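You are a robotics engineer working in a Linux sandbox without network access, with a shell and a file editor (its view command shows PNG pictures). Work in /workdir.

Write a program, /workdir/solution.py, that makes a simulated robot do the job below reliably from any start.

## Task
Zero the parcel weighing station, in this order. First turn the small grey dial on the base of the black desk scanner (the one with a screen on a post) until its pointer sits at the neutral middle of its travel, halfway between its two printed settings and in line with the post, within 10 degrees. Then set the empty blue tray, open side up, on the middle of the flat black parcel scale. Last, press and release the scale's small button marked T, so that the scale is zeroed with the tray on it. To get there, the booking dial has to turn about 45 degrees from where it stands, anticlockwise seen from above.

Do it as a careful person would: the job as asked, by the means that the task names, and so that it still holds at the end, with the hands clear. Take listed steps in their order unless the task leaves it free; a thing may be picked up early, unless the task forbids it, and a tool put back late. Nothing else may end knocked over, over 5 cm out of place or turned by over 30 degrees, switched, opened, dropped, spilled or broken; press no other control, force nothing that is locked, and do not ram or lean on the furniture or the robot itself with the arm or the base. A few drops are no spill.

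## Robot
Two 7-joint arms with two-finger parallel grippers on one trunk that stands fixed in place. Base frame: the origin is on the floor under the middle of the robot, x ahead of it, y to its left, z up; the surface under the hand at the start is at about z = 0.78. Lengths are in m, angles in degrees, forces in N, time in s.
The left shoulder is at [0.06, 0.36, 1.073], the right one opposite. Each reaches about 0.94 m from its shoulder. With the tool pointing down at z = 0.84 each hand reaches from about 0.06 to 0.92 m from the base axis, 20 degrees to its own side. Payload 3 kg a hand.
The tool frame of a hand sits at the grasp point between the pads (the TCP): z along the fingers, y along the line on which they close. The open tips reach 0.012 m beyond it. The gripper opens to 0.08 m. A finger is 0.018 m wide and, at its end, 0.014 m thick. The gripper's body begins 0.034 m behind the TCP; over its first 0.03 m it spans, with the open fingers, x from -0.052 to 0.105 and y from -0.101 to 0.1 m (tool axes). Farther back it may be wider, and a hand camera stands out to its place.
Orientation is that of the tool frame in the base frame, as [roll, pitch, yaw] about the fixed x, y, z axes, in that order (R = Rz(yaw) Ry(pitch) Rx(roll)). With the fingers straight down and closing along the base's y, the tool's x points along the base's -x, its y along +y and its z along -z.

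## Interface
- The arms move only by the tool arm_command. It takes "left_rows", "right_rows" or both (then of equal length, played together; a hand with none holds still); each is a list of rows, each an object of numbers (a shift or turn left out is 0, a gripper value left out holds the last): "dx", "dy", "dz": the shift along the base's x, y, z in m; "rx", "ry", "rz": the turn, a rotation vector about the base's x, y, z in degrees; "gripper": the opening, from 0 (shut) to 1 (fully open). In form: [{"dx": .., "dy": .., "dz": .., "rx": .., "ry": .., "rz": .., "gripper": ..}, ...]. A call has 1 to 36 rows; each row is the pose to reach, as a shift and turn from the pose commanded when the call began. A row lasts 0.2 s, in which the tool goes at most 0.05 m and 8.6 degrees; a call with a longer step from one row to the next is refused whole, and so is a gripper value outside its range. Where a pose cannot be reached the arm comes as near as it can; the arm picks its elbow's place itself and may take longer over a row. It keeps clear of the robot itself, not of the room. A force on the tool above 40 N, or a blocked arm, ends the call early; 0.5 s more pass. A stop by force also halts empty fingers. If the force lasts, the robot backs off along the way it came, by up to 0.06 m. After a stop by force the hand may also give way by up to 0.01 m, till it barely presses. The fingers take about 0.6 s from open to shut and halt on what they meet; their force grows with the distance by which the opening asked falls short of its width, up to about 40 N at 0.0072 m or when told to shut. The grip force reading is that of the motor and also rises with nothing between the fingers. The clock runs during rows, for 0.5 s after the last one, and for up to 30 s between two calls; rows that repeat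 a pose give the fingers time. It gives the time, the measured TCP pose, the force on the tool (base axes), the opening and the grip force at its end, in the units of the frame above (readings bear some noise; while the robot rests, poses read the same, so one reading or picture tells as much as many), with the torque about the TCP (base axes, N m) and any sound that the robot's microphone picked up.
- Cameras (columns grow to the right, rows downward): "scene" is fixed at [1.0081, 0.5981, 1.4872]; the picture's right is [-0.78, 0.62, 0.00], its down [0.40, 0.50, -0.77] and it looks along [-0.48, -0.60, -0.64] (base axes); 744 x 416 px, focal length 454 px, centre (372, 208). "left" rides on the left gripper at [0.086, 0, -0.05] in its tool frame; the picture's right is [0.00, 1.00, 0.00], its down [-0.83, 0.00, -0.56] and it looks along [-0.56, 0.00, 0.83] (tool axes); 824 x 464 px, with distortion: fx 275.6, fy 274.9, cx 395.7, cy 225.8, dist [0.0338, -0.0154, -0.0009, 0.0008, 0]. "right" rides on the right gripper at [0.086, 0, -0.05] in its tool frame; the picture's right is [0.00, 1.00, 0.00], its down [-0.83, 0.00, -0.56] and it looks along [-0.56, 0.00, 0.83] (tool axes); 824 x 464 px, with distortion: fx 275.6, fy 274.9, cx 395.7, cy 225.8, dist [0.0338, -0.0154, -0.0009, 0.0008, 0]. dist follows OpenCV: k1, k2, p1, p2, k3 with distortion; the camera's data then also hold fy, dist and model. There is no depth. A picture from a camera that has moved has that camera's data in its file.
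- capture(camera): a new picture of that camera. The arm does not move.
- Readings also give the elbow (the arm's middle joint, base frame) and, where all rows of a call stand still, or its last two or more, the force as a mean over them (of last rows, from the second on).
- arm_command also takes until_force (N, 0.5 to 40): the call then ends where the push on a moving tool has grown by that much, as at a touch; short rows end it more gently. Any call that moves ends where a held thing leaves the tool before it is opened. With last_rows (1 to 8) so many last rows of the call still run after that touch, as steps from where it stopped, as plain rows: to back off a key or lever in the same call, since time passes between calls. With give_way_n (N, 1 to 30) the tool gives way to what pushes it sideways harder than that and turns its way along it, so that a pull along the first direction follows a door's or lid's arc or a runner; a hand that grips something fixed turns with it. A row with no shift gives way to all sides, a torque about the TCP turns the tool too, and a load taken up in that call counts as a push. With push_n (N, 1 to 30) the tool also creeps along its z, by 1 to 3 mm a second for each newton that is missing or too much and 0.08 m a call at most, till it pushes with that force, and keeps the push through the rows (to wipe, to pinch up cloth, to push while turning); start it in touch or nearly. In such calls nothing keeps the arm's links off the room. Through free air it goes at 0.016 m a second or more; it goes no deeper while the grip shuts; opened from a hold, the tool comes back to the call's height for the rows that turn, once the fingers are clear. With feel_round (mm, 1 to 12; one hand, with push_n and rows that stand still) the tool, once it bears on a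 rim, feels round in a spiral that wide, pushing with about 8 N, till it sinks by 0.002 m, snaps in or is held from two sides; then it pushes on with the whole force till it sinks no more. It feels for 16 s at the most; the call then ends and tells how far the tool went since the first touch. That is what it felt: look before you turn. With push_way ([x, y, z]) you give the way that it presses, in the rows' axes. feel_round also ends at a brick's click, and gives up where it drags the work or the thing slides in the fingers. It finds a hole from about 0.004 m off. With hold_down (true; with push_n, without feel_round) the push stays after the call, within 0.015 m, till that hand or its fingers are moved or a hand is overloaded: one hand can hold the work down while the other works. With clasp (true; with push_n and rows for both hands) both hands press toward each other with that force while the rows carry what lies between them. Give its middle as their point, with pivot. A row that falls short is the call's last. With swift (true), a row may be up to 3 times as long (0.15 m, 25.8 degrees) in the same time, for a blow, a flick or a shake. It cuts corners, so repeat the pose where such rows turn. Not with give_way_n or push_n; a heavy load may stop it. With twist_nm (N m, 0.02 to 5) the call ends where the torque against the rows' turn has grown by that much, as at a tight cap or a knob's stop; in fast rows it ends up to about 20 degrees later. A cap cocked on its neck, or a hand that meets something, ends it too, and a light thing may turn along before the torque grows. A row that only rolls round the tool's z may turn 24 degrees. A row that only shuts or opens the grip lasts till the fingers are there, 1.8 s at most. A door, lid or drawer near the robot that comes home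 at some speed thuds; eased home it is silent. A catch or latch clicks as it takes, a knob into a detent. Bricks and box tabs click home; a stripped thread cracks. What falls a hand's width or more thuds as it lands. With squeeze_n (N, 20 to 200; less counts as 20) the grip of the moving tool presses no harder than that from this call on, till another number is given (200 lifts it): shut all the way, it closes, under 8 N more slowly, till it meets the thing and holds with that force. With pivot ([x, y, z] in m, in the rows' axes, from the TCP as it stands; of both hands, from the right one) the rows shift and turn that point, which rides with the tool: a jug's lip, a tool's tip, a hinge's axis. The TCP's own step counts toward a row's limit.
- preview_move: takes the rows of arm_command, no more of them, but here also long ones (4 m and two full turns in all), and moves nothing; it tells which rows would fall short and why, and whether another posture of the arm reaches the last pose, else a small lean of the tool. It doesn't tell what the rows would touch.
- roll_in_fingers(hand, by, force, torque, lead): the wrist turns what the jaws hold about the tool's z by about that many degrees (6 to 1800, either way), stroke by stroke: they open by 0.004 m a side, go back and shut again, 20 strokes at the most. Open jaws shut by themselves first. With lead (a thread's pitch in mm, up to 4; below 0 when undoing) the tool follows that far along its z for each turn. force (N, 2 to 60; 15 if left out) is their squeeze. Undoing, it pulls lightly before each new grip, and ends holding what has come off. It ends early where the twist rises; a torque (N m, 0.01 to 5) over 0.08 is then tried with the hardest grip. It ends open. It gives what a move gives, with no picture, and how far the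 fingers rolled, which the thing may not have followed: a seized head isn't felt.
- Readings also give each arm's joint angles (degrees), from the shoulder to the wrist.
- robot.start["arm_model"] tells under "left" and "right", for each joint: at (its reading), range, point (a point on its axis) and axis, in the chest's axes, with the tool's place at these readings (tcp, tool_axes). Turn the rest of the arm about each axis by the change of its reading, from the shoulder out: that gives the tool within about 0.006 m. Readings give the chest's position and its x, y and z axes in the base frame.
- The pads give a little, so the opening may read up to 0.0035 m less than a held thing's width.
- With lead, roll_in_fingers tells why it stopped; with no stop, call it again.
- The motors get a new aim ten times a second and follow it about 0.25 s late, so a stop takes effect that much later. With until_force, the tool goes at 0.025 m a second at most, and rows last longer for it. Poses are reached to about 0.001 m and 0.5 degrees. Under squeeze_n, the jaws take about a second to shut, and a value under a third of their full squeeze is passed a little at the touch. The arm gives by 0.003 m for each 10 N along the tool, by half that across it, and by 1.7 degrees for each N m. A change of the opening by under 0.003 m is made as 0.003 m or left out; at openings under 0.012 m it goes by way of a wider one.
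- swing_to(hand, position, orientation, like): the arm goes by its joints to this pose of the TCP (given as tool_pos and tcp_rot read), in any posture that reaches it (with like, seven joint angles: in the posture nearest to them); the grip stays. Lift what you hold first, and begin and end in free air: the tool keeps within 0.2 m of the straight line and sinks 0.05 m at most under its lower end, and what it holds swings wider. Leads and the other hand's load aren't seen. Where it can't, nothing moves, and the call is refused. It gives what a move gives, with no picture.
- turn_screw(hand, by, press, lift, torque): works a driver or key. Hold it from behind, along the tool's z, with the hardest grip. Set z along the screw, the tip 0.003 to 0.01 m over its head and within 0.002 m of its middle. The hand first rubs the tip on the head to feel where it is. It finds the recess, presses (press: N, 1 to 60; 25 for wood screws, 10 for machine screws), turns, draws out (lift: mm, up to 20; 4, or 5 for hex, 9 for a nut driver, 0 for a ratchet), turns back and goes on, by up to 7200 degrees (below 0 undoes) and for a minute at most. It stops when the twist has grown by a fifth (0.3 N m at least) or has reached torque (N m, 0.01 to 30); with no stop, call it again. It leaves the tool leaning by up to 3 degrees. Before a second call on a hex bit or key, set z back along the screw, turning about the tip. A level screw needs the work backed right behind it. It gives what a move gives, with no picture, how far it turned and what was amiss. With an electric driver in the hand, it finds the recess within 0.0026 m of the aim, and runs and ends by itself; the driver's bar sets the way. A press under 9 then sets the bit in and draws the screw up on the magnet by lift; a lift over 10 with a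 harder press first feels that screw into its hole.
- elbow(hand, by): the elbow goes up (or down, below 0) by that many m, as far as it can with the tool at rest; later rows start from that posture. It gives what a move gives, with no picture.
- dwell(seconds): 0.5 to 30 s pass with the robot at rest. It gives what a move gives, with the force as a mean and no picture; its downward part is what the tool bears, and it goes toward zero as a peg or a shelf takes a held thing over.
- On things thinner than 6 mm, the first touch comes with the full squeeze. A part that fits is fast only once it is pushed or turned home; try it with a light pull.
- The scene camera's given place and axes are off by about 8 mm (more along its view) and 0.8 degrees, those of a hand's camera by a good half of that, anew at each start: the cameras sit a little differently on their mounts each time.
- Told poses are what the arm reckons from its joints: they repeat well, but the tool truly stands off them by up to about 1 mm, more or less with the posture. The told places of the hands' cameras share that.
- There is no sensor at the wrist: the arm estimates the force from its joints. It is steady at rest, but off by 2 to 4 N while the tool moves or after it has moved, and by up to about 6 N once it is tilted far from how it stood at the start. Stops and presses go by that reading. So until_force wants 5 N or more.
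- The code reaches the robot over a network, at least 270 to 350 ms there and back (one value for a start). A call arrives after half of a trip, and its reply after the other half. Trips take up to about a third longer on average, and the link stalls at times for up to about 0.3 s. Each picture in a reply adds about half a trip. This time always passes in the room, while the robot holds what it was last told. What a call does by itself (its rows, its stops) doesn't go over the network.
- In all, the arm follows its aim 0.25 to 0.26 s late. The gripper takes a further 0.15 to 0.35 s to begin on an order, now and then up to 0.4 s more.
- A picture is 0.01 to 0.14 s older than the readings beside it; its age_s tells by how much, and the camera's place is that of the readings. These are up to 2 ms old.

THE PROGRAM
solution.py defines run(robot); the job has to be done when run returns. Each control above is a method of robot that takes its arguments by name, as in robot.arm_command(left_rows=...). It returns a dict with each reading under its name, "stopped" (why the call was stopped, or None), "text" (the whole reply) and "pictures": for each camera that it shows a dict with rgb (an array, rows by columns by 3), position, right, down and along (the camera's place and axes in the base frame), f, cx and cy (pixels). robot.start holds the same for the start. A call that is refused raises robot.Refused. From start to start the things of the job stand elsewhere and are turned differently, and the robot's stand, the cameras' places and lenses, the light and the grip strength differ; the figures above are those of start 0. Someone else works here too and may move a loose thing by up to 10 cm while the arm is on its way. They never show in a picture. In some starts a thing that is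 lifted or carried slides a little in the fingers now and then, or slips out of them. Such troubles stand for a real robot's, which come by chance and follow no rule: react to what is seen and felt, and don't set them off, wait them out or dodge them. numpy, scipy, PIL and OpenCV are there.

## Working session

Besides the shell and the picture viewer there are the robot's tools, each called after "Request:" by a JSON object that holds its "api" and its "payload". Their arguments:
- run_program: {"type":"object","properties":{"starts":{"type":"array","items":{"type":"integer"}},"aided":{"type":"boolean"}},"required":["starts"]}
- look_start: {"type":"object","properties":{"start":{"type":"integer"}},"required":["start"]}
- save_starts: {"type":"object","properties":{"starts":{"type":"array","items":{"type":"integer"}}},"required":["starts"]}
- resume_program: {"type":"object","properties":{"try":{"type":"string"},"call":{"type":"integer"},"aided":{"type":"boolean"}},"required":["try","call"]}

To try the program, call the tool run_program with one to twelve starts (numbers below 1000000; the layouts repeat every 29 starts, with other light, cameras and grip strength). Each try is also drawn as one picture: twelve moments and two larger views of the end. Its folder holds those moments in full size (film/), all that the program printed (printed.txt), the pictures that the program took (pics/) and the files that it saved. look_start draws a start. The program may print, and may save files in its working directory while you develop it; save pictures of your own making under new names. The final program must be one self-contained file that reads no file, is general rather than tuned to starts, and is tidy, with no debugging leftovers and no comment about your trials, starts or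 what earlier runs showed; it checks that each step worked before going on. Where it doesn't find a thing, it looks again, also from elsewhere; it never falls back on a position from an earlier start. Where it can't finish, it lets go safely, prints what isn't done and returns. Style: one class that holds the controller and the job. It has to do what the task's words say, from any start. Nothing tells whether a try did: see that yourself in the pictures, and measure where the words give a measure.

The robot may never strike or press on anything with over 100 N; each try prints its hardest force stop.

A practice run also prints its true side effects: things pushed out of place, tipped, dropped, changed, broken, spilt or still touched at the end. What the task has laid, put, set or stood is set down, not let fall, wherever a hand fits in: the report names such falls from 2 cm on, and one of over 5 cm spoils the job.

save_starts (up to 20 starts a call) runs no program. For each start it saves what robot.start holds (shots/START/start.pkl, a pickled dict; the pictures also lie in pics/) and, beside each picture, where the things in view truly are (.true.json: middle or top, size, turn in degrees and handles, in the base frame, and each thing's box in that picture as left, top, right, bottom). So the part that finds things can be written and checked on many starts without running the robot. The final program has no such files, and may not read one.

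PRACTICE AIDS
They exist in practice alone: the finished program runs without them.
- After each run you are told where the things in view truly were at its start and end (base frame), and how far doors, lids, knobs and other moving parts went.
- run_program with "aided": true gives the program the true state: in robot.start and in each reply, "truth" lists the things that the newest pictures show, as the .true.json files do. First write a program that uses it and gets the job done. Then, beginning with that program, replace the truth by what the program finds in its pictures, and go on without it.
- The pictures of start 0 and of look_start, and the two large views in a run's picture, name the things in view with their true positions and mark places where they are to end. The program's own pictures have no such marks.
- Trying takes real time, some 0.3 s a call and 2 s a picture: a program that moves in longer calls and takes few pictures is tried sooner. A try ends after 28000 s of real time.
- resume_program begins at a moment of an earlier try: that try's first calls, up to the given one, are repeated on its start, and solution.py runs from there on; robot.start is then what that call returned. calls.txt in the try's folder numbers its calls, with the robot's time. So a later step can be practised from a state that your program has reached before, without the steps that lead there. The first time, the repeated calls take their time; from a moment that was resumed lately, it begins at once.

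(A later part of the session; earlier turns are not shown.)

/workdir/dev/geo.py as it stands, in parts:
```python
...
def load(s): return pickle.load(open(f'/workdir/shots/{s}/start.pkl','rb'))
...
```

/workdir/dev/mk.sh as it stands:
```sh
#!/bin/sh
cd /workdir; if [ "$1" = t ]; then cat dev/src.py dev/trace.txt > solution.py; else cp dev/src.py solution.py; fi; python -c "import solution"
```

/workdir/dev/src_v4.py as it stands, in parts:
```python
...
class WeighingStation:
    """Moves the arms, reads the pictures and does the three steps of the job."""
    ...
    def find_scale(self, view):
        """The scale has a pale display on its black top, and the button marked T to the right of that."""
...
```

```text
truly, at the start (base frame, m): booking dial middle [0.915, 0.18, 0.819], turned to 45.0 degrees (shut -45.0, open 45.0); weighing tray middle [0.344, -0.225, 0.795], turned -87.0 degrees; parcel scale pan top [0.688, 0.18, 0.808], turned -90.0 degrees; parcel scale tare button middle [0.555, 0.099, 0.809], slid to -0.0 (shut 0.0, open 0.002); ink pad middle [0.643, -0.16, 0.787], turned -90.0 degrees; ink pad lid middle [0.716, -0.16, 0.784], turned to 178.0 degrees (shut 0.0, open 178.0); delivery card middle [0.53, -0.06, 0.78], turned -90.0 degrees; rubber stamp middle [0.67, -0.03, 0.819], turned -90.0 degrees; print key middle [0.848, -0.1, 0.858], slid to -0.0 (shut 0.0, open 0.003); mailing bag middle [0.565, 0.441, 0.793], turned -164.0 degrees; printer lid latch middle [0.883, -0.105, 0.864], slid to -0.0 (shut 0.0, open 0.006); scanner trigger middle [0.909, -0.25, 0.885], slid to -0.0 (shut 0.0, open 0.004); stained parcel middle [0.34, 0.0, 0.832], turned -90.0 degrees; printer power switch middle [0.847, -0.02, 0.859], turned to -12.0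 degrees (shut -12.0, open 12.0); parcel scale middle [0.67, 0.18, 0.794], turned -90.0 degrees; hand scanner middle [0.911, -0.25, 0.866], turned -90.0 degrees
truly, at the end (base frame, m): booking dial middle [0.915, 0.18, 0.819], turned to -0.5 degrees (shut -45.0, open 45.0); weighing tray middle [0.687, 0.183, 0.823], turned -90.0 degrees; parcel scale pan top [0.688, 0.18, 0.808], turned -90.0 degrees; parcel scale tare button middle [0.555, 0.099, 0.809], slid to -0.0 (shut 0.0, open 0.002); parcel scale middle [0.67, 0.18, 0.794], turned -90.0 degrees; rubber stamp middle [0.67, -0.03, 0.819], turned -90.0 degrees; delivery card middle [0.53, -0.06, 0.78], turned -90.0 degrees; stained parcel middle [0.34, 0.0, 0.832], turned -90.0 degrees; mailing bag middle [0.565, 0.441, 0.793], turned -164.0 degrees; printer power switch middle [0.847, -0.02, 0.859], turned to -12.0 degrees (shut -12.0, open 12.0); desk scanner middle [0.839, 0.18, 1.032], turned -90.0 degrees; ink pad middle [0.643, -0.16, 0.787], turned -90.0 degrees; clear key middle [0.925, 0.085, 0.813], slid to -0.0 (shut 0.0, open 0.003); print key middle [0.848, -0.1, 0.858], slid to -0.0 (shut 0.0, open 0.003); scanner power switch middle [0.925, 0.275, 0.814], turned to -12.0 degrees (shut -12.0, open 12.0); ink pad lid middle [0.716, -0.16, 0.784], turned to 178.0 degrees (shut 0.0, open 178.0)
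truly, parts that move: booking dial turns from -45 (shut) to 45 (open) degrees: 45 at the start, -0.5 to 45 on the way, -0.5 at the end; parcel scale tare button slides from 0 (shut) to 2 (open) mm: -0 at the start, -0 to 1.5 on the way, -0 at the end; ink pad lid turns from 0 (shut) to 178 (open) degrees: 178 at the start, 178 to 178 on the way, 178 at the end; print key slides from 0 (shut) to 3 (open) mm: -0 at the start, -0 to -0 on the way, -0 at the end; printer lid latch slides from 0 (shut) to 6 (open) mm: -0 at the start, -0 to -0 on the way, -0 at the end; scanner trigger slides from 0 (shut) to 4 (open) mm: -0 at the start, -0 to -0 on the way, -0 at the end; printer power switch turns from -12 (shut) to 12 (open) degrees: -12 at the start, -12 to -12 on the way, -12 at the end; scanner power switch turns from -12 (shut) to 12 (open) degrees: -12 at the start, -12 to -12 on the way, -12 at the end
The dial's pointer is 1.0 degrees from its middle.
The tray is 4 mm from the middle of the scale, and the display reads 0 g.

start 141421: the program ran to its end; ended at 126 s after 74 calls; force stops 0; side effects: none; picture: runs/035_start141421/film.png
truly, at the start (base frame, m): booking dial middle [0.915, 0.23, 0.819], turned to 45.0 degrees (shut -45.0, open 45.0); weighing tray middle [0.297, -0.223, 0.795], turned -3.0 degrees; parcel scale pan top [0.688, 0.23, 0.808], turned -90.0 degrees; parcel scale tare button middle [0.555, 0.149, 0.809], slid to -0.0 (shut 0.0, open 0.002); ink pad middle [0.643, -0.11, 0.787], turned -90.0 degrees; ink pad lid middle [0.716, -0.11, 0.784], turned to 178.0 degrees (shut 0.0, open 178.0); delivery card middle [0.53, -0.01, 0.78], turned -90.0 degrees; rubber stamp middle [0.67, 0.02, 0.819],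 turned -90.0 degrees; print key middle [0.848, -0.05, 0.858], slid to -0.0 (shut 0.0, open 0.003); mailing bag middle [0.565, 0.491, 0.793], turned -164.0 degrees; scanner trigger middle [0.909, -0.2, 0.885], slid to -0.0 (shut 0.0, open 0.004); hand scanner middle [0.911, -0.2, 0.866], turned -90.0 degrees; printer lid latch middle [0.883, -0.055, 0.864], slid to -0.0 (shut 0.0, open 0.006); stained parcel middle [0.34, 0.05, 0.832], turned -90.0 degrees; printer power switch middle [0.847, 0.03, 0.859], turned to -12.0 degrees (shut -12.0, open 12.0); parcel scale middle [0.67, 0.23, 0.794], turned -90.0 degrees
truly, at the end (base frame, m): booking dial middle [0.915, 0.23, 0.819], turned to 1.9 degrees (shut -45.0, open 45.0); weighing tray middle [0.687, 0.229, 0.823], turned -90.0 degrees; parcel scale pan top [0.688, 0.23, 0.808], turned -90.0 degrees; parcel scale tare button middle [0.555, 0.149, 0.809], slid to -0.0 (shut 0.0, open 0.002); parcel scale middle [0.67, 0.23, 0.794], turned -90.0 degrees; rubber stamp middle [0.67, 0.02, 0.819], turned -90.0 degrees; delivery card middle [0.53, -0.01, 0.78], turned -90.0 degrees; stained parcel middle [0.34, 0.05, 0.832], turned -90.0 degrees; mailing bag middle [0.565, 0.491, 0.793], turned -164.0 degrees; printer power switch middle [0.847, 0.03, 0.859], turned to -12.0 degrees (shut -12.0, open 12.0); desk scanner middle [0.839, 0.23, 1.032], turned -90.0 degrees; ink pad middle [0.643, -0.11, 0.787], turned -90.0 degrees; clear key middle [0.925, 0.135, 0.813], slid to -0.0 (shut 0.0, open 0.003); print key middle [0.848, -0.05, 0.858], slid to -0.0 (shut 0.0, open 0.003); ink pad lid middle [0.716, -0.11, 0.784], turned to 178.0 degrees (shut 0.0, open 178.0); scanner power switch middle [0.925, 0.325, 0.814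], turned to -12.0 degrees (shut -12.0, open 12.0)
truly, parts that move: booking dial turns from -45 (shut) to 45 (open) degrees: 45 at the start, 1.4 to 45 on the way, 1.9 at the end; parcel scale tare button slides from 0 (shut) to 2 (open) mm: -0 at the start, -0 to 1.5 on the way, -0 at the end; ink pad lid turns from 0 (shut) to 178 (open) degrees: 178 at the start, 178 to 178 on the way, 178 at the end; print key slides from 0 (shut) to 3 (open) mm: -0 at the start, -0 to -0 on the way, -0 at the end; scanner trigger slides from 0 (shut) to 4 (open) mm: -0 at the start, -0 to -0 on the way, -0 at the end; printer lid latch slides from 0 (shut) to 6 (open) mm: -0 at the start, -0 to -0 on the way, -0 at the end; printer power switch turns from -12 (shut) to 12 (open) degrees: -12 at the start, -12 to -12 on the way, -12 at the end; clear key slides from 0 (shut) to 3 (open) mm: -0 at the start, -0 to -0 on the way, -0 at the end
The dial's pointer is -2.5 degrees from its middle.
The tray is 3 mm from the middle of the scale, and the display reads 0 g.

start 271828: the program ran to its end; ended at 208 s after 120 calls; force stops 0; side effects: none; picture: runs/035_start271828/film.png
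truly, at the start (base frame, m): booking dial middle [0.915, 0.23, 0.819], turned to 45.0 degrees (shut -45.0, open 45.0); weighing tray middle [0.38, -0.182, 0.795], turned 92.0 degrees; parcel scale pan top [0.688, 0.23, 0.808], turned -90.0 degrees; parcel scale tare button middle [0.555, 0.149, 0.809], slid to -0.0 (shut 0.0, open 0.002); mailing bag middle [0.565, 0.491, 0.793], turned -164.0 degrees; parcel scale middle [0.67, 0.23, 0.794], turned -90.0 degrees; ink pad middle [0.643, -0.11, 0.787], turned -90.0 degrees; ink pad lid middle [0.716, -0.11, 0.784], turned to 178.0 degrees (shut 0.0, open 178.0); rubber stamp middle [0.67, 0.02, 0.819], turned -90.0 degrees; print key middle [0.848, -0.05, 0.858], slid to -0.0 (shut 0.0, open 0.003); delivery card middle [0.53, -0.01, 0.78], turned -90.0 degrees; scanner trigger middle [0.909, -0.2, 0.885], slid to -0.0 (shut 0.0, open 0.004); printer lid latch middle [0.883, -0.055, 0.864], slid to -0.0 (shut 0.0, open 0.006); hand scanner middle [0.911, -0.2, 0.866], turned -90.0 degrees; printer power switch middle [0.847, 0.03, 0.859], turned to -12.0 degrees (shut -12.0, open 12.0); mailing bag middle [0.829, 0.482, 0.796], turned -104.0 degrees
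truly, at the end (base frame, m): booking dial middle [0.915, 0.23, 0.819], turned to 0.8 degrees (shut -45.0, open 45.0); weighing tray middle [0.688, 0.23, 0.823], turned 90.0 degrees; parcel scale pan top [0.688, 0.23, 0.808], turned -90.0 degrees; parcel scale tare button middle [0.555, 0.149, 0.809], slid to -0.0 (shut 0.0, open 0.002); parcel scale middle [0.67, 0.23, 0.794], turned -90.0 degrees; rubber stamp middle [0.67, 0.02, 0.819], turned -90.0 degrees; delivery card middle [0.53, -0.01, 0.78], turned -90.0 degrees; stained parcel middle [0.34, 0.05, 0.832], turned -90.0 degrees; mailing bag middle [0.565, 0.491, 0.793], turned -164.0 degrees; printer power switch middle [0.847, 0.03, 0.859], turned to -12.0 degrees (shut -12.0, open 12.0); desk scanner middle [0.839, 0.23, 1.032], turned -90.0 degrees; ink pad middle [0.643, -0.11, 0.787], turned -90.0 degrees; clear key middle [0.925, 0.135, 0.813], slid to -0.0 (shut 0.0, open 0.003); print key middle [0.848, -0.05, 0.858], slid to -0.0 (shut 0.0, open 0.003); scanner power switch middle [0.925, 0.325, 0.814], turned to -12.0 degrees (shut -12.0, open 12.0); ink pad lid middle [0.716, -0.11, 0.784], turned to 178.0 degrees (shut 0.0, open 178.0)
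truly, parts that move: booking dial turns from -45 (shut) to 45 (open) degrees: 45 at the start, -0.5 to 45 on the way, 0.8 at the end; parcel scale tare button slides from 0 (shut) to 2 (open) mm: -0 at the start, -0 to 1.6 on the way, -0 at the end; ink pad lid turns from 0 (shut) to 178 (open) degrees: 178 at the start, 178 to 178 on the way, 178 at the end; print key slides from 0 (shut) to 3 (open) mm: -0 at the start, -0 to -0 on the way, -0 at the end; scanner trigger slides from 0 (shut) to 4 (open) mm: -0 at the start, -0 to -0 on the way, -0 at the end; printer lid latch slides from 0 (shut) to 6 (open) mm: -0 at the start, -0 to -0 on the way, -0 at the end; printer power switch turns from -12 (shut) to 12 (open) degrees: -12 at the start, -12 to -12 on the way, -12 at the end; clear key slides from 0 (shut) to 3 (open) mm: -0 at the start, -0 to -0 on the way, -0 at the end
The dial's pointer is -0.8 degrees from its middle.
The tray has slipped in the fingers.
The tray has slipped in the fingers.
The tray has moved on the scale.
The tray is 1 mm from the middle of the scale, and the display reads 0 g.

start 314159: the program ran to its end; ended at 130 s after 71 calls; force stops 0; side effects: none; picture: runs/035_start314159/film.png
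truly, at the start (base frame, m): booking dial middle [0.965, 0.23, 0.819], turned to 45.0 degrees (shut -45.0, open 45.0); weighing tray middle [0.365, -0.17, 0.795], turned -174.0 degrees; parcel scale pan top [0.738, 0.23, 0.808], turned -90.0 degrees; parcel scale tare button middle [0.605, 0.149, 0.809], slid to -0.0 (shut 0.0, open 0.002); ink pad middle [0.694, -0.11, 0.787], turned -90.0 degrees; rubber stamp middle [0.72, 0.02, 0.819], turned -90.0 degrees; ink pad lid middle [0.766, -0.11, 0.784], turned to 178.0 degrees (shut 0.0, open 178.0); print key middle [0.898, -0.05, 0.858], slid to -0.0 (shut 0.0, open 0.003); delivery card middle [0.58, -0.01, 0.78], turned -90.0 degrees; mailing bag middle [0.615, 0.491, 0.793], turned -164.0 degrees; printer lid latch middle [0.933, -0.055, 0.864], slid to -0.0 (shut 0.0, open 0.006); printer power switch middle [0.897, 0.03, 0.859], turned to -12.0 degrees (shut -12.0, open 12.0); scanner trigger middle [0.959, -0.2, 0.885], slid to -0.0 (shut 0.0, open 0.004); stained parcel middle [0.39, 0.05, 0.832], turned -90.0 degrees; hand scanner middle [0.962, -0.2, 0.866], turned -90.0 degrees; parcel scale middle [0.72, 0.23, 0.794], turned -90.0 degrees
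truly, at the end (base frame, m): booking dial middle [0.965, 0.23, 0.819], turned to 1.1 degrees (shut -45.0, open 45.0); weighing tray middle [0.738, 0.231, 0.823], turned 90.0 degrees; parcel scale pan top [0.738, 0.23, 0.808], turned -90.0 degrees; parcel scale tare button middle [0.605, 0.149, 0.809], slid to -0.0 (shut 0.0, open 0.002); parcel scale middle [0.72, 0.23, 0.794], turned -90.0 degrees; rubber stamp middle [0.72, 0.02, 0.819], turned -90.0 degrees; delivery card middle [0.58, -0.01, 0.78], turned -90.0 degrees; stained parcel middle [0.39, 0.05, 0.832], turned -90.0 degrees; mailing bag middle [0.615, 0.491, 0.793], turned -164.0 degrees; printer power switch middle [0.897, 0.03, 0.859], turned to -12.0 degrees (shut -12.0, open 12.0); desk scanner middle [0.889, 0.23, 1.032], turned -90.0 degrees; ink pad middle [0.694, -0.11, 0.787], turned -90.0 degrees; clear key middle [0.975, 0.135, 0.813], slid to -0.0 (shut 0.0, open 0.003); scanner power switch middle [0.974, 0.325, 0.814], turned to -12.0 degrees (shut -12.0, open 12.0); ink pad lid middle [0.766, -0.11, 0.784], turned to 178.0 degrees (shut 0.0, open 178.0); label printer middle [0.946, -0.01, 0.82], turned -90.0 degrees
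truly, parts that move: booking dial turns from -45 (shut) to 45 (open) degrees: 45 at the start, 1.1 to 45 on the way, 1.1 at the end; parcel scale tare button slides from 0 (shut) to 2 (open) mm: -0 at the start, -0 to 1.6 on the way, -0 at the end; ink pad lid turns from 0 (shut) to 178 (open) degrees: 178 at the start, 178 to 178 on the way, 178 at the end; print key slides from 0 (shut) to 3 (open) mm: -0 at the start, -0 to -0 on the way, -0 at the end; printer lid latch slides from 0 (shut) to 6 (open) mm: -0 at the start, -0 to -0 on the way, -0 at the end; printer power switch turns from -12 (shut) to 12 (open) degrees: -12 at the start, -12 to -12 on the way, -12 at the end; scanner trigger slides from 0 (shut) to 4 (open) mm: -0 at the start, -0 to -0 on the way, -0 at the end; scanner power switch turns from -12 (shut) to 12 (open) degrees: -12 at the start, -12 to -12 on the way, -12 at the end
The dial's pointer is -1.5 degrees from its middle.
The tray is 1 mm from the middle of the scale, and the display reads 0 g.

start 555123: the program ran to its end; ended at 126 s after 70 calls; force stops 0; side effects: none; picture: runs/035_start555123/film.png
truly, at the start (base frame, m): booking dial middle [0.915, 0.18, 0.819], turned to 45.0 degrees (shut -45.0, open 45.0); weighing tray middle [0.351, -0.216, 0.795], turned 11.0 degrees; parcel scale pan top [0.688, 0.18, 0.808], turned -90.0 degrees; parcel scale tare button middle [0.555, 0.099, 0.809], slid to -0.0 (shut 0.0, open 0.002); ink pad middle [0.643, -0.16, 0.787], turned -90.0 degrees; delivery card middle [0.53, -0.06, 0.78], turned -90.0 degrees; parcel scale middle [0.67, 0.18, 0.794], turned -90.0 degrees; rubber stamp middle [0.67, -0.03, 0.819], turned -90.0 degrees; ink pad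 lid middle [0.716, -0.16, 0.784], turned to 178.0 degrees (shut 0.0, open 178.0); mailing bag middle [0.565, 0.441, 0.793], turned -164.0 degrees; stained parcel middle [0.34, 0.0, 0.832], turned -90.0 degrees; print key middle [0.848, -0.1, 0.858], slid to -0.0 (shut 0.0, open 0.003); printer power switch middle [0.847, -0.02, 0.859], turned to -12.0 degrees (shut -12.0, open 12.0); printer lid latch middle [0.883, -0.105, 0.864], slid to -0.0 (shut 0.0, open 0.006); scanner trigger middle [0.909, -0.25, 0.885], slid to -0.0 (shut 0.0, open 0.004); hand scanner middle [0.911, -0.25, 0.866], turned -90.0 degrees
truly, at the end (base frame, m): booking dial middle [0.915, 0.18, 0.819], turned to 1.8 degrees (shut -45.0, open 45.0); weighing tray middle [0.688, 0.182, 0.823], turned -90.0 degrees; parcel scale pan top [0.688, 0.18, 0.808], turned -90.0 degrees; parcel scale tare button middle [0.555, 0.099, 0.809], slid to -0.0 (shut 0.0, open 0.002); parcel scale middle [0.67, 0.18, 0.794], turned -90.0 degrees; rubber stamp middle [0.67, -0.03, 0.819], turned -90.0 degrees; delivery card middle [0.53, -0.06, 0.78], turned -90.0 degrees; stained parcel middle [0.34, 0.0, 0.832], turned -90.0 degrees; mailing bag middle [0.565, 0.441, 0.793], turned -164.0 degrees; printer power switch middle [0.847, -0.02, 0.859], turned to -12.0 degrees (shut -12.0, open 12.0); desk scanner middle [0.839, 0.18, 1.032], turned -90.0 degrees; ink pad middle [0.643, -0.16, 0.787], turned -90.0 degrees; clear key middle [0.925, 0.085, 0.813], slid to -0.0 (shut 0.0, open 0.003); print key middle [0.848, -0.1, 0.858], slid to -0.0 (shut 0.0, open 0.003); scanner power switch middle [0.925, 0.275, 0.814], turned to -12.0 degrees (shut -12.0, open 12.0); ink pad lid middle [0.716, -0.16, 0.784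], turned to 178.0 degrees (shut 0.0, open 178.0)
truly, parts that move: booking dial turns from -45 (shut) to 45 (open) degrees: 45 at the start, 1.8 to 45 on the way, 1.8 at the end; parcel scale tare button slides from 0 (shut) to 2 (open) mm: -0 at the start, -0 to 1.6 on the way, -0 at the end; ink pad lid turns from 0 (shut) to 178 (open) degrees: 178 at the start, 178 to 178 on the way, 178 at the end; print key slides from 0 (shut) to 3 (open) mm: -0 at the start, -0 to -0 on the way, -0 at the end; printer power switch turns from -12 (shut) to 12 (open) degrees: -12 at the start, -12 to -12 on the way, -12 at the end; printer lid latch slides from 0 (shut) to 6 (open) mm: -0 at the start, -0 to -0 on the way, -0 at the end; scanner trigger slides from 0 (shut) to 4 (open) mm: -0 at the start, -0 to -0 on the way, -0 at the end; scanner power switch turns from -12 (shut) to 12 (open) degrees: -12 at the start, -12 to -12 on the way, -12 at the end
The dial's pointer is -2.1 degrees from its middle.
The tray is 2 mm from the middle of the scale, and the display reads 0 g.

start 618033: the program ran to its end; ended at 126 s after 72 calls; force stops 0; side effects: none; picture: runs/035_start618033/film.png
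truly, at the start (base frame, m): booking dial middle [0.915, 0.18, 0.819], turned to 45.0 degrees (shut -45.0, open 45.0); weighing tray middle [0.331, -0.214, 0.795], turned -100.0 degrees; parcel scale pan top [0.688, 0.18, 0.808], turned -90.0 degrees; parcel scale tare button middle [0.555, 0.099, 0.809], slid to -0.0 (shut 0.0, open 0.002); ink pad middle [0.643, -0.16, 0.787], turned -90.0 degrees; parcel scale middle [0.67, 0.18, 0.794], turned -90.0 degrees; ink pad lid middle [0.716, -0.16, 0.784], turned to 178.0 degrees (shut 0.0, open 178.0); mailing bag middle [0.565, 0.441, 0.793], turned -164.0 degrees; scanner trigger middle [0.909, -0.25, 0.885], slid to -0.0 (shut 0.0, open 0.004); print key middle [0.848, -0.1, 0.858], slid to -0.0 (shut 0.0, open 0.003); hand scanner middle [0.911, -0.25, 0.866], turned -90.0 degrees; printer lid latch middle [0.883, -0.105, 0.864], slid to -0.0 (shut 0.0, open 0.006); rubber stamp middle [0.67, -0.03, 0.819], turned -90.0 degrees; printer power switch middle [0.847, -0.02, 0.859], turned to -12.0 degrees (shut -12.0, open 12.0); delivery card middle [0.53, -0.06, 0.78], turned -90.0 degrees; desk scanner middle [0.839, 0.18, 1.032], turned -90.0 degrees
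truly, at the end (base frame, m): booking dial middle [0.915, 0.18, 0.819], turned to 2.2 degrees (shut -45.0, open 45.0); weighing tray middle [0.686, 0.178, 0.823], turned -90.0 degrees; parcel scale pan top [0.688, 0.18, 0.808], turned -90.0 degrees; parcel scale tare button middle [0.555, 0.099, 0.809], slid to -0.0 (shut 0.0, open 0.002); parcel scale middle [0.67, 0.18, 0.794], turned -90.0 degrees; rubber stamp middle [0.67, -0.03, 0.819], turned -90.0 degrees; delivery card middle [0.53, -0.06, 0.78], turned -90.0 degrees; stained parcel middle [0.34, 0.0, 0.832], turned -90.0 degrees; mailing bag middle [0.565, 0.441, 0.793], turned -164.0 degrees; printer power switch middle [0.847, -0.02, 0.859], turned to -12.0 degrees (shut -12.0, open 12.0); desk scanner middle [0.839, 0.18, 1.032], turned -90.0 degrees; ink pad middle [0.643, -0.16, 0.787], turned -90.0 degrees; clear key middle [0.925, 0.085, 0.813], slid to -0.0 (shut 0.0, open 0.003); print key middle [0.848, -0.1, 0.858], slid to -0.0 (shut 0.0, open 0.003); scanner power switch middle [0.925, 0.275, 0.814], turned to -12.0 degrees (shut -12.0, open 12.0); ink pad lid middle [0.716, -0.16, 0.784], turned to 178.0 degrees (shut 0.0, open 178.0)
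truly, parts that move: booking dial turns from -45 (shut) to 45 (open) degrees: 45 at the start, 2.2 to 45 on the way, 2.2 at the end; parcel scale tare button slides from 0 (shut) to 2 (open) mm: -0 at the start, -0 to 1.5 on the way, -0 at the end; ink pad lid turns from 0 (shut) to 178 (open) degrees: 178 at the start, 178 to 178 on the way, 178 at the end; scanner trigger slides from 0 (shut) to 4 (open) mm: -0 at the start, -0 to -0 on the way, -0 at the end; print key slides from 0 (shut) to 3 (open) mm: -0 at the start, -0 to -0 on the way, -0 at the end; printer lid latch slides from 0 (shut) to 6 (open) mm: -0 at the start, -0 to -0 on the way, -0 at the end; printer power switch turns from -12 (shut) to 12 (open) degrees: -12 at the start, -12 to -12 on the way, -12 at the end; scanner power switch turns from -12 (shut) to 12 (open) degrees: -12 at the start, -12 to -12 on the way, -12 at the end
The dial's pointer is -2.2 degrees from its middle.
The tray is 5 mm from the middle of the scale, and the display reads 0 g.

start 707106: the program ran to its end; ended at 126 s after 72 calls; force stops 0; side effects: none; picture: runs/035_start707106/film.png
truly, at the start (base frame, m): booking dial middle [0.915, 0.18, 0.819], turned to 45.0 degrees (shut -45.0, open 45.0); weighing tray middle [0.279, -0.199, 0.795], turned 90.0 degrees; parcel scale pan top [0.688, 0.18, 0.808], turned -90.0 degrees; parcel scale tare button middle [0.555, 0.099, 0.809], slid to -0.0 (shut 0.0, open 0.002); mailing bag middle [0.565, 0.441, 0.793], turned -164.0 degrees; print key middle [0.848, -0.1, 0.858], slid to -0.0 (shut 0.0, open 0.003); ink pad middle [0.643, -0.16, 0.787], turned -90.0 degrees; scanner trigger middle [0.909, -0.25, 0.885], slid to -0.0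 (shut 0.0, open 0.004); ink pad lid middle [0.716, -0.16, 0.784], turned to 178.0 degrees (shut 0.0, open 178.0); printer lid latch middle [0.883, -0.105, 0.864], slid to -0.0 (shut 0.0, open 0.006); hand scanner middle [0.911, -0.25, 0.866], turned -90.0 degrees; rubber stamp middle [0.67, -0.03, 0.819], turned -90.0 degrees; parcel scale middle [0.67, 0.18, 0.794], turned -90.0 degrees; printer power switch middle [0.847, -0.02, 0.859], turned to -12.0 degrees (shut -12.0, open 12.0); delivery card middle [0.53, -0.06, 0.78], turned -90.0 degrees; stained parcel middle [0.34, 0.0, 0.832], turned -90.0 degrees
truly, at the end (base frame, m): booking dial middle [0.915, 0.18, 0.819], turned to -1.9 degrees (shut -45.0, open 45.0); weighing tray middle [0.688, 0.181, 0.823], turned 91.0 degrees; parcel scale pan top [0.688, 0.18, 0.808], turned -90.0 degrees; parcel scale tare button middle [0.555, 0.099, 0.809], slid to -0.0 (shut 0.0, open 0.002); parcel scale middle [0.67, 0.18, 0.794], turned -90.0 degrees; rubber stamp middle [0.67, -0.03, 0.819], turned -90.0 degrees; delivery card middle [0.53, -0.06, 0.78], turned -90.0 degrees; stained parcel middle [0.34, 0.0, 0.832], turned -90.0 degrees; mailing bag middle [0.565, 0.441, 0.793], turned -164.0 degrees; printer power switch middle [0.847, -0.02, 0.859], turned to -12.0 degrees (shut -12.0, open 12.0); desk scanner middle [0.839, 0.18, 1.032], turned -90.0 degrees; ink pad middle [0.643, -0.16, 0.787], turned -90.0 degrees; clear key middle [0.925, 0.085, 0.813], slid to -0.0 (shut 0.0, open 0.003); print key middle [0.848, -0.1, 0.858], slid to -0.0 (shut 0.0, open 0.003); ink pad lid middle [0.716, -0.16, 0.784], turned to 178.0 degrees (shut 0.0, open 178.0); scanner power switch middle [0.925, 0.275, 0.814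], turned to -12.0 degrees (shut -12.0, open 12.0)
truly, parts that move: booking dial turns from -45 (shut) to 45 (open) degrees: 45 at the start, -1.9 to 45 on the way, -1.9 at the end; parcel scale tare button slides from 0 (shut) to 2 (open) mm: -0 at the start, -0 to 1.5 on the way, -0 at the end; print key slides from 0 (shut) to 3 (open) mm: -0 at the start, -0 to -0 on the way, -0 at the end; scanner trigger slides from 0 (shut) to 4 (open) mm: -0 at the start, -0 to -0 on the way, -0 at the end; ink pad lid turns from 0 (shut) to 178 (open) degrees: 178 at the start, 178 to 178 on the way, 178 at the end; printer lid latch slides from 0 (shut) to 6 (open) mm: -0 at the start, -0 to -0 on the way, -0 at the end; printer power switch turns from -12 (shut) to 12 (open) degrees: -12 at the start, -12 to -12 on the way, -12 at the end; scanner power switch turns from -12 (shut) to 12 (open) degrees: -12 at the start, -12 to -12 on the way, -12 at the end
The dial's pointer is 1.4 degrees from its middle.
The tray is 2 mm from the middle of the scale, and the display reads 0 g.

start 866025: the program ran to its end; ended at 140 s after 79 calls; force stops 0; side effects: none; picture: runs/035_start866025/film.png
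truly, at the start (base frame, m): booking dial middle [0.915, 0.18, 0.819], turned to 45.0 degrees (shut -45.0, open 45.0); weighing tray middle [0.417, -0.267, 0.795], turned 169.0 degrees; parcel scale pan top [0.688, 0.18, 0.808], turned -90.0 degrees; parcel scale tare button middle [0.555, 0.099, 0.809], slid to -0.0 (shut 0.0, open 0.002); ink pad middle [0.643, -0.16, 0.787], turned -90.0 degrees; delivery card middle [0.53, -0.06, 0.78], turned -90.0 degrees; stained parcel middle [0.34, 0.0, 0.832], turned -90.0 degrees; rubber stamp middle [0.67, -0.03, 0.819], turned -90.0 degrees; ink pad lid middle [0.716, -0.16, 0.784], turned to 178.0 degrees (shut 0.0, open 178.0); parcel scale middle [0.67, 0.18, 0.794], turned -90.0 degrees; desk scanner middle [0.839, 0.18, 1.032], turned -90.0 degrees; mailing bag middle [0.565, 0.441, 0.793], turned -164.0 degrees; print key middle [0.848, -0.1, 0.858], slid to -0.0 (shut 0.0, open 0.003)
truly, at the end (base frame, m): booking dial middle [0.915, 0.18, 0.819], turned to 1.6 degrees (shut -45.0, open 45.0); weighing tray middle [0.687, 0.183, 0.823], turned 91.0 degrees; parcel scale pan top [0.688, 0.18, 0.808], turned -90.0 degrees; parcel scale tare button middle [0.555, 0.099, 0.809], slid to -0.0 (shut 0.0, open 0.002); parcel scale middle [0.67, 0.18, 0.794], turned -90.0 degrees; rubber stamp middle [0.67, -0.03, 0.819], turned -90.0 degrees; delivery card middle [0.53, -0.06, 0.78], turned -90.0 degrees; stained parcel middle [0.34, 0.0, 0.832], turned -90.0 degrees; mailing bag middle [0.565, 0.441, 0.793], turned -164.0 degrees; printer power switch middle [0.847, -0.02, 0.859], turned to -12.0 degrees (shut -12.0, open 12.0); desk scanner middle [0.839, 0.18, 1.032], turned -90.0 degrees; ink pad middle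 [0.643, -0.16, 0.787], turned -90.0 degrees; clear key middle [0.925, 0.085, 0.813], slid to -0.0 (shut 0.0, open 0.003); print key middle [0.848, -0.1, 0.858], slid to -0.0 (shut 0.0, open 0.003); ink pad lid middle [0.716, -0.16, 0.784], turned to 178.0 degrees (shut 0.0, open 178.0); scanner power switch middle [0.925, 0.275, 0.814], turned to -12.0 degrees (shut -12.0, open 12.0)
truly, parts that move: booking dial turns from -45 (shut) to 45 (open) degrees: 45 at the start, -0.7 to 45 on the way, 1.6 at the end; parcel scale tare button slides from 0 (shut) to 2 (open) mm: -0 at the start, -0 to 1.5 on the way, -0 at the end; ink pad lid turns from 0 (shut) to 178 (open) degrees: 178 at the start, 178 to 178 on the way, 178 at the end; print key slides from 0 (shut) to 3 (open) mm: -0 at the start, -0 to -0 on the way, -0 at the end; printer power switch turns from -12 (shut) to 12 (open) degrees: -12 at the start, -12 to -12 on the way, -12 at the end; scanner power switch turns from -12 (shut) to 12 (open) degrees: -12 at the start, -12 to -12 on the way, -12 at the end; clear key slides from 0 (shut) to 3 (open) mm: -0 at the start, -0 to -0 on the way, -0 at the end; printer lid latch slides from 0 (shut) to 6 (open) mm: -0 at the start, -0 to -0 on the way, -0 at the end
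The dial's pointer is -1.9 degrees from its middle.
The tray is 4 mm from the middle of the scale, and the display reads 0 g.

start 987001: the program ran to its end; ended at 141 s after 77 calls; force stops 0; side effects: none; picture: runs/035_start987001/film.png
truly, at the start (base frame, m): booking dial middle [0.915, 0.23, 0.819], turned to 45.0 degrees (shut -45.0, open 45.0); weighing tray middle [0.395, -0.23, 0.795], turned -2.0 degrees; parcel scale pan top [0.688, 0.23, 0.808], turned -90.0 degrees; parcel scale tare button middle [0.555, 0.149, 0.809], slid to -0.0 (shut 0.0, open 0.002); ink pad middle [0.643, -0.11, 0.787], turned -90.0 degrees; rubber stamp middle [0.67, 0.02, 0.819], turned -90.0 degrees; delivery card middle [0.53, -0.01, 0.78], turned -90.0 degrees; ink pad lid middle [0.716, -0.11, 0.784], turned to 178.0 degrees (shut 0.0, open 178.0); print key middle [0.848, -0.05, 0.858], slid to -0.0 (shut 0.0, open 0.003); stained parcel middle [0.34, 0.05, 0.832], turned -90.0 degrees; printer power switch middle [0.847, 0.03, 0.859], turned to -12.0 degrees (shut -12.0, open 12.0); printer lid latch middle [0.883, -0.055, 0.864], slid to -0.0 (shut 0.0, open 0.006); mailing bag middle [0.565, 0.491, 0.793], turned -164.0 degrees; parcel scale middle [0.67, 0.23, 0.794], turned -90.0 degrees; scanner trigger middle [0.909, -0.2, 0.885], slid to -0.0 (shut 0.0, open 0.004); hand scanner middle [0.911, -0.2, 0.866], turned -90.0 degrees
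truly, at the end (base frame, m): booking dial middle [0.915, 0.23, 0.819], turned to 0.0 degrees (shut -45.0, open 45.0); weighing tray middle [0.688, 0.232, 0.823], turned 91.0 degrees; parcel scale pan top [0.688, 0.23, 0.808], turned -90.0 degrees; parcel scale tare button middle [0.555, 0.149, 0.809], slid to -0.0 (shut 0.0, open 0.002); parcel scale middle [0.67, 0.23, 0.794], turned -90.0 degrees; rubber stamp middle [0.67, 0.02, 0.819], turned -90.0 degrees; delivery card middle [0.53, -0.01, 0.78], turned -90.0 degrees; stained parcel middle [0.34, 0.05, 0.832], turned -90.0 degrees; mailing bag middle [0.565, 0.491, 0.793], turned -164.0 degrees; printer power switch middle [0.847, 0.03, 0.859], turned to -12.0 degrees (shut -12.0, open 12.0); desk scanner middle [0.839, 0.23, 1.032], turned -90.0 degrees; ink pad middle [0.643, -0.11, 0.787], turned -90.0 degrees; clear key middle [0.925, 0.135, 0.813], slid to -0.0 (shut 0.0, open 0.003); print key middle [0.848, -0.05, 0.858], slid to -0.0 (shut 0.0, open 0.003); scanner power switch middle [0.925, 0.325, 0.814], turned to -12.0 degrees (shut -12.0, open 12.0); ink pad lid middle [0.716, -0.11, 0.784], turned to 178.0 degrees (shut 0.0, open 178.0)
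truly, parts that move: booking dial turns from -45 (shut) to 45 (open) degrees: 45 at the start, 0 to 45 on the way, 0 at the end; parcel scale tare button slides from 0 (shut) to 2 (open) mm: -0 at the start, -0 to 1.5 on the way, -0 at the end; ink pad lid turns from 0 (shut) to 178 (open) degrees: 178 at the start, 178 to 178 on the way, 178 at the end; print key slides from 0 (shut) to 3 (open) mm: -0 at the start, -0 to -0 on the way, -0 at the end; printer power switch turns from -12 (shut) to 12 (open) degrees: -12 at the start, -12 to -12 on the way, -12 at the end; printer lid latch slides from 0 (shut) to 6 (open) mm: -0 at the start, -0 to -0 on the way, -0 at the end; scanner trigger slides from 0 (shut) to 4 (open) mm: -0 at the start, -0 to -0 on the way, -0 at the end; clear key slides from 0 (shut) to 3 (open) mm: -0 at the start, -0 to -0 on the way, -0 at the end
The dial's pointer is -0.2 degrees from its middle.
The tray has moved.
The tray is 2 mm from the middle of the scale, and the display reads 0 g.
```

```bash
cd /workdir && python - <<'E'
from PIL import Image, ImageDraw
import glob
W,H=264,149
S=[1207, 8841, 33019, 90210, 141421, 271828, 314159, 555123, 618033, 707106, 866025, 987001]
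fs=[sorted(glob.glob(f"runs/035_start{s}/pics/*_left.png"))[-1] for s in S]
a=sorted(glob.glob("runs/035_start271828/pics/*_left.png")); fs+=a[11:]
im=Image.new("RGB",(W*5,H*((len(fs)+4)//5)))
for i,f in enumerate(fs):
    p=Image.open(f).convert("RGB")
    if i<12: p=p.crop((170,130,170+495,130+279))
    p=p.resize((W,H))
    ImageDraw.Draw(p).text((4,4),f[14:].replace("/pics",""),fill=(255,255,0))
    im.paste(p,((i%5)*W,(i//5)*H))
im.save("dev/m035.png")
E
grep capture runs/035_start866025/calls.txt | tr '\n' ';'; echo; grep capture runs/035_start271828/calls.txt | tr '\n' ';'; echo;  sed -n 40,80p runs/035_start271828/calls.txt | awk '{printf "%s:%s ",$1,$2}'; echo; md5sum solution.py runs/035_start987001/solution.py
```

```text
3 6.2 s capture;8 17.2 s capture;10 19.7 s capture;14 26.0 s capture;16 28.8 s capture;24 43.3 s capture;27 48.0 s capture;30 54.5 s capture;32 56.6 s capture;34 58.6 s capture;36 62.8 s capture;40 73.7 s capture;63 115.2 s capture;66 119.3 s capture;71 127.8 s capture;74 131.8 s capture;79 140.1 s capture;
3 5.8 s capture;8 16.3 s capture;10 18.6 s capture;14 24.6 s capture;16 27.5 s capture;24 42.4 s capture;27 46.7 s capture;30 52.9 s capture;32 54.8 s capture;34 56.8 s capture;36 60.8 s capture;40 69.3 s capture;51 86.2 s capture;55 95.1 s capture;64 109.2 s capture;68 118.0 s capture;91 157.2 s capture;94 161.9 s capture;97 166.0 s capture;100 173.7 s capture;112 196.0 s capture;115 199.9 s capture;120 207.8 s capture;
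40:69.3 41:72.3 42:74.3 43:76.0 44:77.2 45:78.4 46:79.1 47:81.1 48:82.7 49:84.3 50:85.9 51:86.2 52:89.0 53:90.5 54:94.8 55:95.1 56:98.1 57:100.1 58:101.7 59:103.0 60:104.4 61:105.4 62:107.0 63:108.8 64:109.2 65:111.9 66:113.5 67:117.7 68:118.0 69:121.2 70:123.2 71:124.8 72:126.0 73:127.4 74:128.6 75:129.8 76:131.1 77:132.5 78:133.7 79:135.0 80:136.2 
03cb5159aea7c8e1d3d6d1b5c4113c46  solution.py
03cb5159aea7c8e1d3d6d1b5c4113c46  runs/035_start987001/solution.py
```

View /workdir/dev/m035.png

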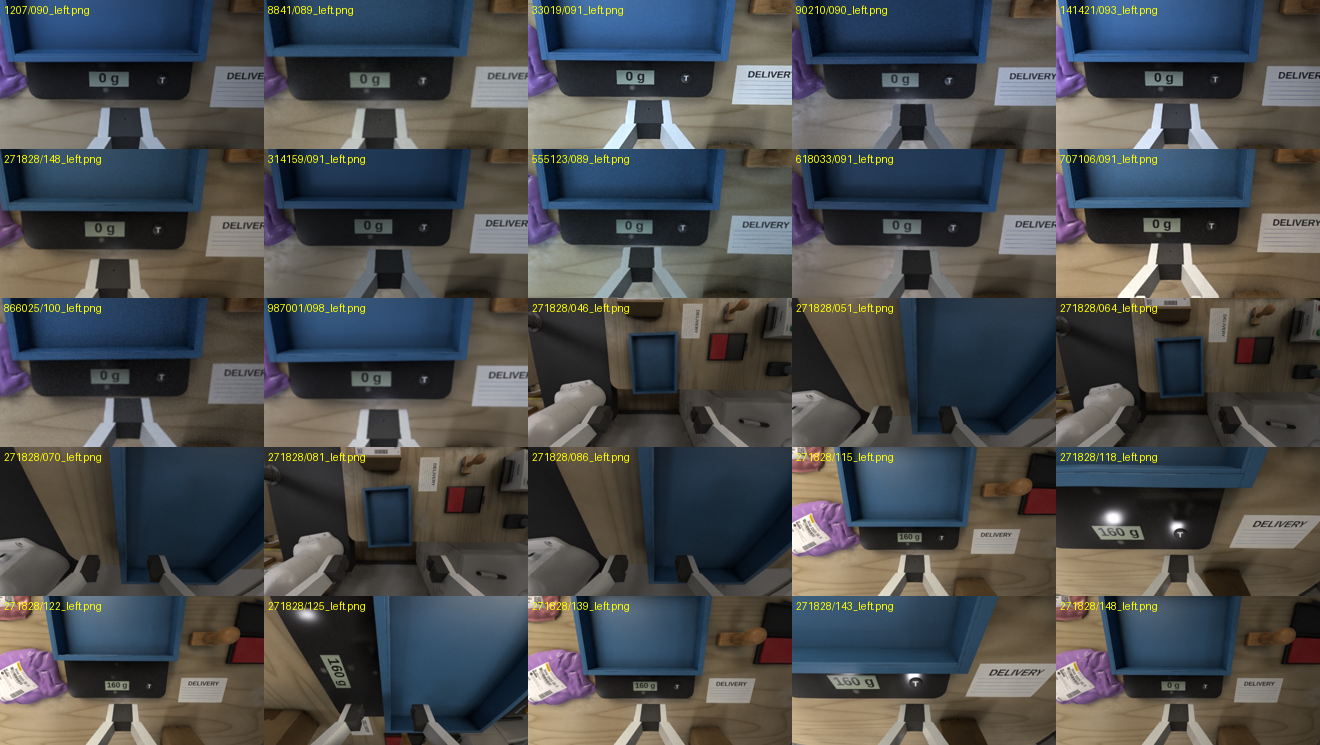

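```bash
cd /workdir && python - <<'E'
from PIL import Image, ImageDraw
import glob
W,H=330,186
fs=sorted(glob.glob("runs/035_start866025/pics/*_left.png"))[-5:-1]
im=Image.new("RGB",(W*4,H))
for i,f in enumerate(fs):
    p=Image.open(f).convert("RGB").crop((170,130,170+495,130+279)).resize((W,H))
    ImageDraw.Draw(p).text((4,4),f[14:].replace("/pics",""),fill=(255,255,0))
    im.paste(p,(i*W,0))
im.save("dev/m035b.png")
E
sed -n 63,79p runs/035_start866025/calls.txt | awk '{printf "%s:%s ",$1,$2}'; echo
cat > solution.py <<'E'
def run(robot):
    L = robot.start
    print(L["t"], L["left_tool_pos"], "w", L["left_gripper_width"], "gf", L["left_grip_force"], L["stopped"],
          [(t["centre"], t["tilt"], t["foot_top_z"]) for t in L.get("truth", []) if t["name"] == "weighing tray"])
E
```

```text
63:115.2 64:117.6 65:118.9 66:119.3 67:122.8 68:124.3 69:125.6 70:127.4 71:127.8 72:130.1 73:131.4 74:131.8 75:135.2 76:136.7 77:138.0 78:139.7 79:140.1 
```

View /workdir/dev/m035b.png

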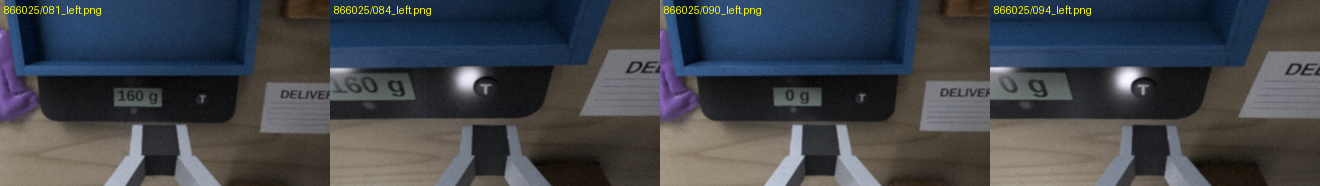

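Request:
{"api": "resume_program", "payload": {"try": "035_start271828", "call": 46, "aided": true}}

```text
start 271828: the program ran to its end; ended at 79 s after 0 calls; force stops 0; side effects: weigh tray was dropped, not set down; picture: runs/036_start271828/film.png
truly, at the start (base frame, m): booking dial middle [0.915, 0.23, 0.819], turned to 45.0 degrees (shut -45.0, open 45.0); weighing tray middle [0.38, -0.182, 0.795], turned 92.0 degrees; parcel scale pan top [0.688, 0.23, 0.808], turned -90.0 degrees; parcel scale tare button middle [0.555, 0.149, 0.809], slid to -0.0 (shut 0.0, open 0.002); mailing bag middle [0.565, 0.491, 0.793], turned -164.0 degrees; parcel scale middle [0.67, 0.23, 0.794], turned -90.0 degrees; ink pad middle [0.643, -0.11, 0.787], turned -90.0 degrees; ink pad lid middle [0.716, -0.11, 0.784], turned to 178.0 degrees (shut 0.0, open 178.0); rubber stamp middle [0.67, 0.02, 0.819], turned -90.0 degrees; print key middle [0.848, -0.05, 0.858], slid to -0.0 (shut 0.0, open 0.003); delivery card middle [0.53, -0.01, 0.78], turned -90.0 degrees; scanner trigger middle [0.909, -0.2, 0.885], slid to -0.0 (shut 0.0, open 0.004); printer lid latch middle [0.883, -0.055, 0.864], slid to -0.0 (shut 0.0, open 0.006); hand scanner middle [0.911, -0.2, 0.866], turned -90.0 degrees; printer power switch middle [0.847, 0.03, 0.859], turned to -12.0 degrees (shut -12.0, open 12.0); mailing bag middle [0.829, 0.482, 0.796], turned -104.0 degrees
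truly, at the end (base frame, m): booking dial middle [0.915, 0.23, 0.819], turned to 0.8 degrees (shut -45.0, open 45.0); weighing tray middle [0.375, -0.183, 0.795], turned 93.0 degrees; parcel scale pan top [0.688, 0.23, 0.808], turned -90.0 degrees; parcel scale tare button middle [0.555, 0.149, 0.809], slid to -0.0 (shut 0.0, open 0.002); stained parcel middle [0.34, 0.05, 0.832], turned -90.0 degrees; delivery card middle [0.53, -0.01, 0.78], turned -90.0 degrees; ink pad middle [0.643, -0.11, 0.787], turned -90.0 degrees; rubber stamp middle [0.67, 0.02, 0.819], turned -90.0 degrees; ink pad lid middle [0.716, -0.11, 0.784], turned to 178.0 degrees (shut 0.0, open 178.0)
truly, parts that move: booking dial turns from -45 (shut) to 45 (open) degrees: 45 at the start, -0.5 to 45 on the way, 0.8 at the end; parcel scale tare button slides from 0 (shut) to 2 (open) mm: -0 at the start, -0 to -0 on the way, -0 at the end; ink pad lid turns from 0 (shut) to 178 (open) degrees: 178 at the start, 178 to 178 on the way, 178 at the end; print key slides from 0 (shut) to 3 (open) mm: -0 at the start, -0 to -0 on the way, -0 at the end; scanner trigger slides from 0 (shut) to 4 (open) mm: -0 at the start, -0 to -0 on the way, -0 at the end; printer lid latch slides from 0 (shut) to 6 (open) mm: -0 at the start, -0 to -0 on the way, -0 at the end; printer power switch turns from -12 (shut) to 12 (open) degrees: -12 at the start, -12 to -12 on the way, -12 at the end; clear key slides from 0 (shut) to 3 (open) mm: -0 at the start, -0 to -0 on the way, -0 at the end
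79.1 [0.2946, -0.1853, 0.8937] w 0.0 gf 15.6 stopped in row 1 (left hand): the held thing left the tool; the commanded pose is now the measured one [([0.375, -0.183, 0.795], 0, [0.78, 0.81])]
```

Request:
{"api": "resume_program", "payload": {"try": "035_start271828", "call": 60, "aided": true}}

```text
start 271828: the program ran to its end; ended at 104 s after 0 calls; force stops 0; side effects: weigh tray is still touched; picture: runs/037_start271828/film.png
truly, at the start (base frame, m): booking dial middle [0.915, 0.23, 0.819], turned to 45.0 degrees (shut -45.0, open 45.0); weighing tray middle [0.38, -0.182, 0.795], turned 92.0 degrees; parcel scale pan top [0.688, 0.23, 0.808], turned -90.0 degrees; parcel scale tare button middle [0.555, 0.149, 0.809], slid to -0.0 (shut 0.0, open 0.002); mailing bag middle [0.565, 0.491, 0.793], turned -164.0 degrees; parcel scale middle [0.67, 0.23, 0.794], turned -90.0 degrees; ink pad middle [0.643, -0.11, 0.787], turned -90.0 degrees; ink pad lid middle [0.716, -0.11, 0.784], turned to 178.0 degrees (shut 0.0, open 178.0); rubber stamp middle [0.67, 0.02, 0.819], turned -90.0 degrees; print key middle [0.848, -0.05, 0.858], slid to -0.0 (shut 0.0, open 0.003); delivery card middle [0.53, -0.01, 0.78], turned -90.0 degrees; scanner trigger middle [0.909, -0.2, 0.885], slid to -0.0 (shut 0.0, open 0.004); printer lid latch middle [0.883, -0.055, 0.864], slid to -0.0 (shut 0.0, open 0.006); hand scanner middle [0.911, -0.2, 0.866], turned -90.0 degrees; printer power switch middle [0.847, 0.03, 0.859], turned to -12.0 degrees (shut -12.0, open 12.0); mailing bag middle [0.829, 0.482, 0.796], turned -104.0 degrees
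truly, at the end (base frame, m): booking dial middle [0.915, 0.23, 0.819], turned to 0.8 degrees (shut -45.0, open 45.0); weighing tray middle [0.375, -0.183, 0.883], turned 93.0 degrees; parcel scale pan top [0.688, 0.23, 0.808], turned -90.0 degrees; parcel scale tare button middle [0.555, 0.149, 0.809], slid to -0.0 (shut 0.0, open 0.002); stained parcel middle [0.34, 0.05, 0.832], turned -90.0 degrees; delivery card middle [0.53, -0.01, 0.78], turned -90.0 degrees; ink pad middle [0.643, -0.11, 0.787], turned -90.0 degrees; rubber stamp middle [0.67, 0.02, 0.819], turned -90.0 degrees; ink pad lid middle [0.716, -0.11, 0.784], turned to 178.0 degrees (shut 0.0, open 178.0)
truly, parts that move: booking dial turns from -45 (shut) to 45 (open) degrees: 45 at the start, 0.8 to 45 on the way, 0.8 at the end; parcel scale tare button slides from 0 (shut) to 2 (open) mm: -0 at the start, -0 to -0 on the way, -0 at the end; ink pad lid turns from 0 (shut) to 178 (open) degrees: 178 at the start, 178 to 178 on the way, 178 at the end; print key slides from 0 (shut) to 3 (open) mm: -0 at the start, -0 to -0 on the way, -0 at the end; scanner trigger slides from 0 (shut) to 4 (open) mm: -0 at the start, -0 to -0 on the way, -0 at the end; printer lid latch slides from 0 (shut) to 6 (open) mm: -0 at the start, -0 to -0 on the way, -0 at the end; printer power switch turns from -12 (shut) to 12 (open) degrees: -12 at the start, -12 to -12 on the way, -12 at the end
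104.2 [0.2897, -0.1876, 0.8945] w 0.0032 gf 21.0 None [([0.375, -0.183, 0.883], 3, [0.863, 0.903])]
```

```bash
cd /workdir && sh dev/mk.sh && md5sum solution.py runs/035_start987001/solution.py
```

```text
03cb5159aea7c8e1d3d6d1b5c4113c46  solution.py
03cb5159aea7c8e1d3d6d1b5c4113c46  runs/035_start987001/solution.py
```

```bash
cd /workdir && python - <<'E'
import json, glob, numpy as np, cv2
from types import SimpleNamespace
from PIL import Image
import solution as src
S=src.WeighingStation.__new__(src.WeighingStation)
def view(f,d=(0,0,0)):
    j=json.load(open(f[:-3]+'json'))
    rgb=np.array(Image.open(f).convert('RGB'))
    axes=np.array([j['right'],j['down'],j['along']])
    return SimpleNamespace(rgb=cv2.GaussianBlur(rgb.astype(np.float32),(0,0),0.7),lens=j,axes=axes,origin=np.array(j['position'])+d)
for n in ('081','090','100'):
    f=f'runs/035_start866025/pics/{n}_left.png'
    print(n,[getattr(S.find_scale(view(f,(0,0,dz))),'zero',None) for dz in (-0.006,-0.004,-0.002,0,0.002,0.004,0.006)])
E
md5sum solution.py dev/src_v4.py
```

```text
081 [False, False, False, False, False, False, False]
090 [False, False, False, False, False, False, False]
100 [True, True, True, True, True, True, True]
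03cb5159aea7c8e1d3d6d1b5c4113c46  solution.py
03cb5159aea7c8e1d3d6d1b5c4113c46  dev/src_v4.py
```

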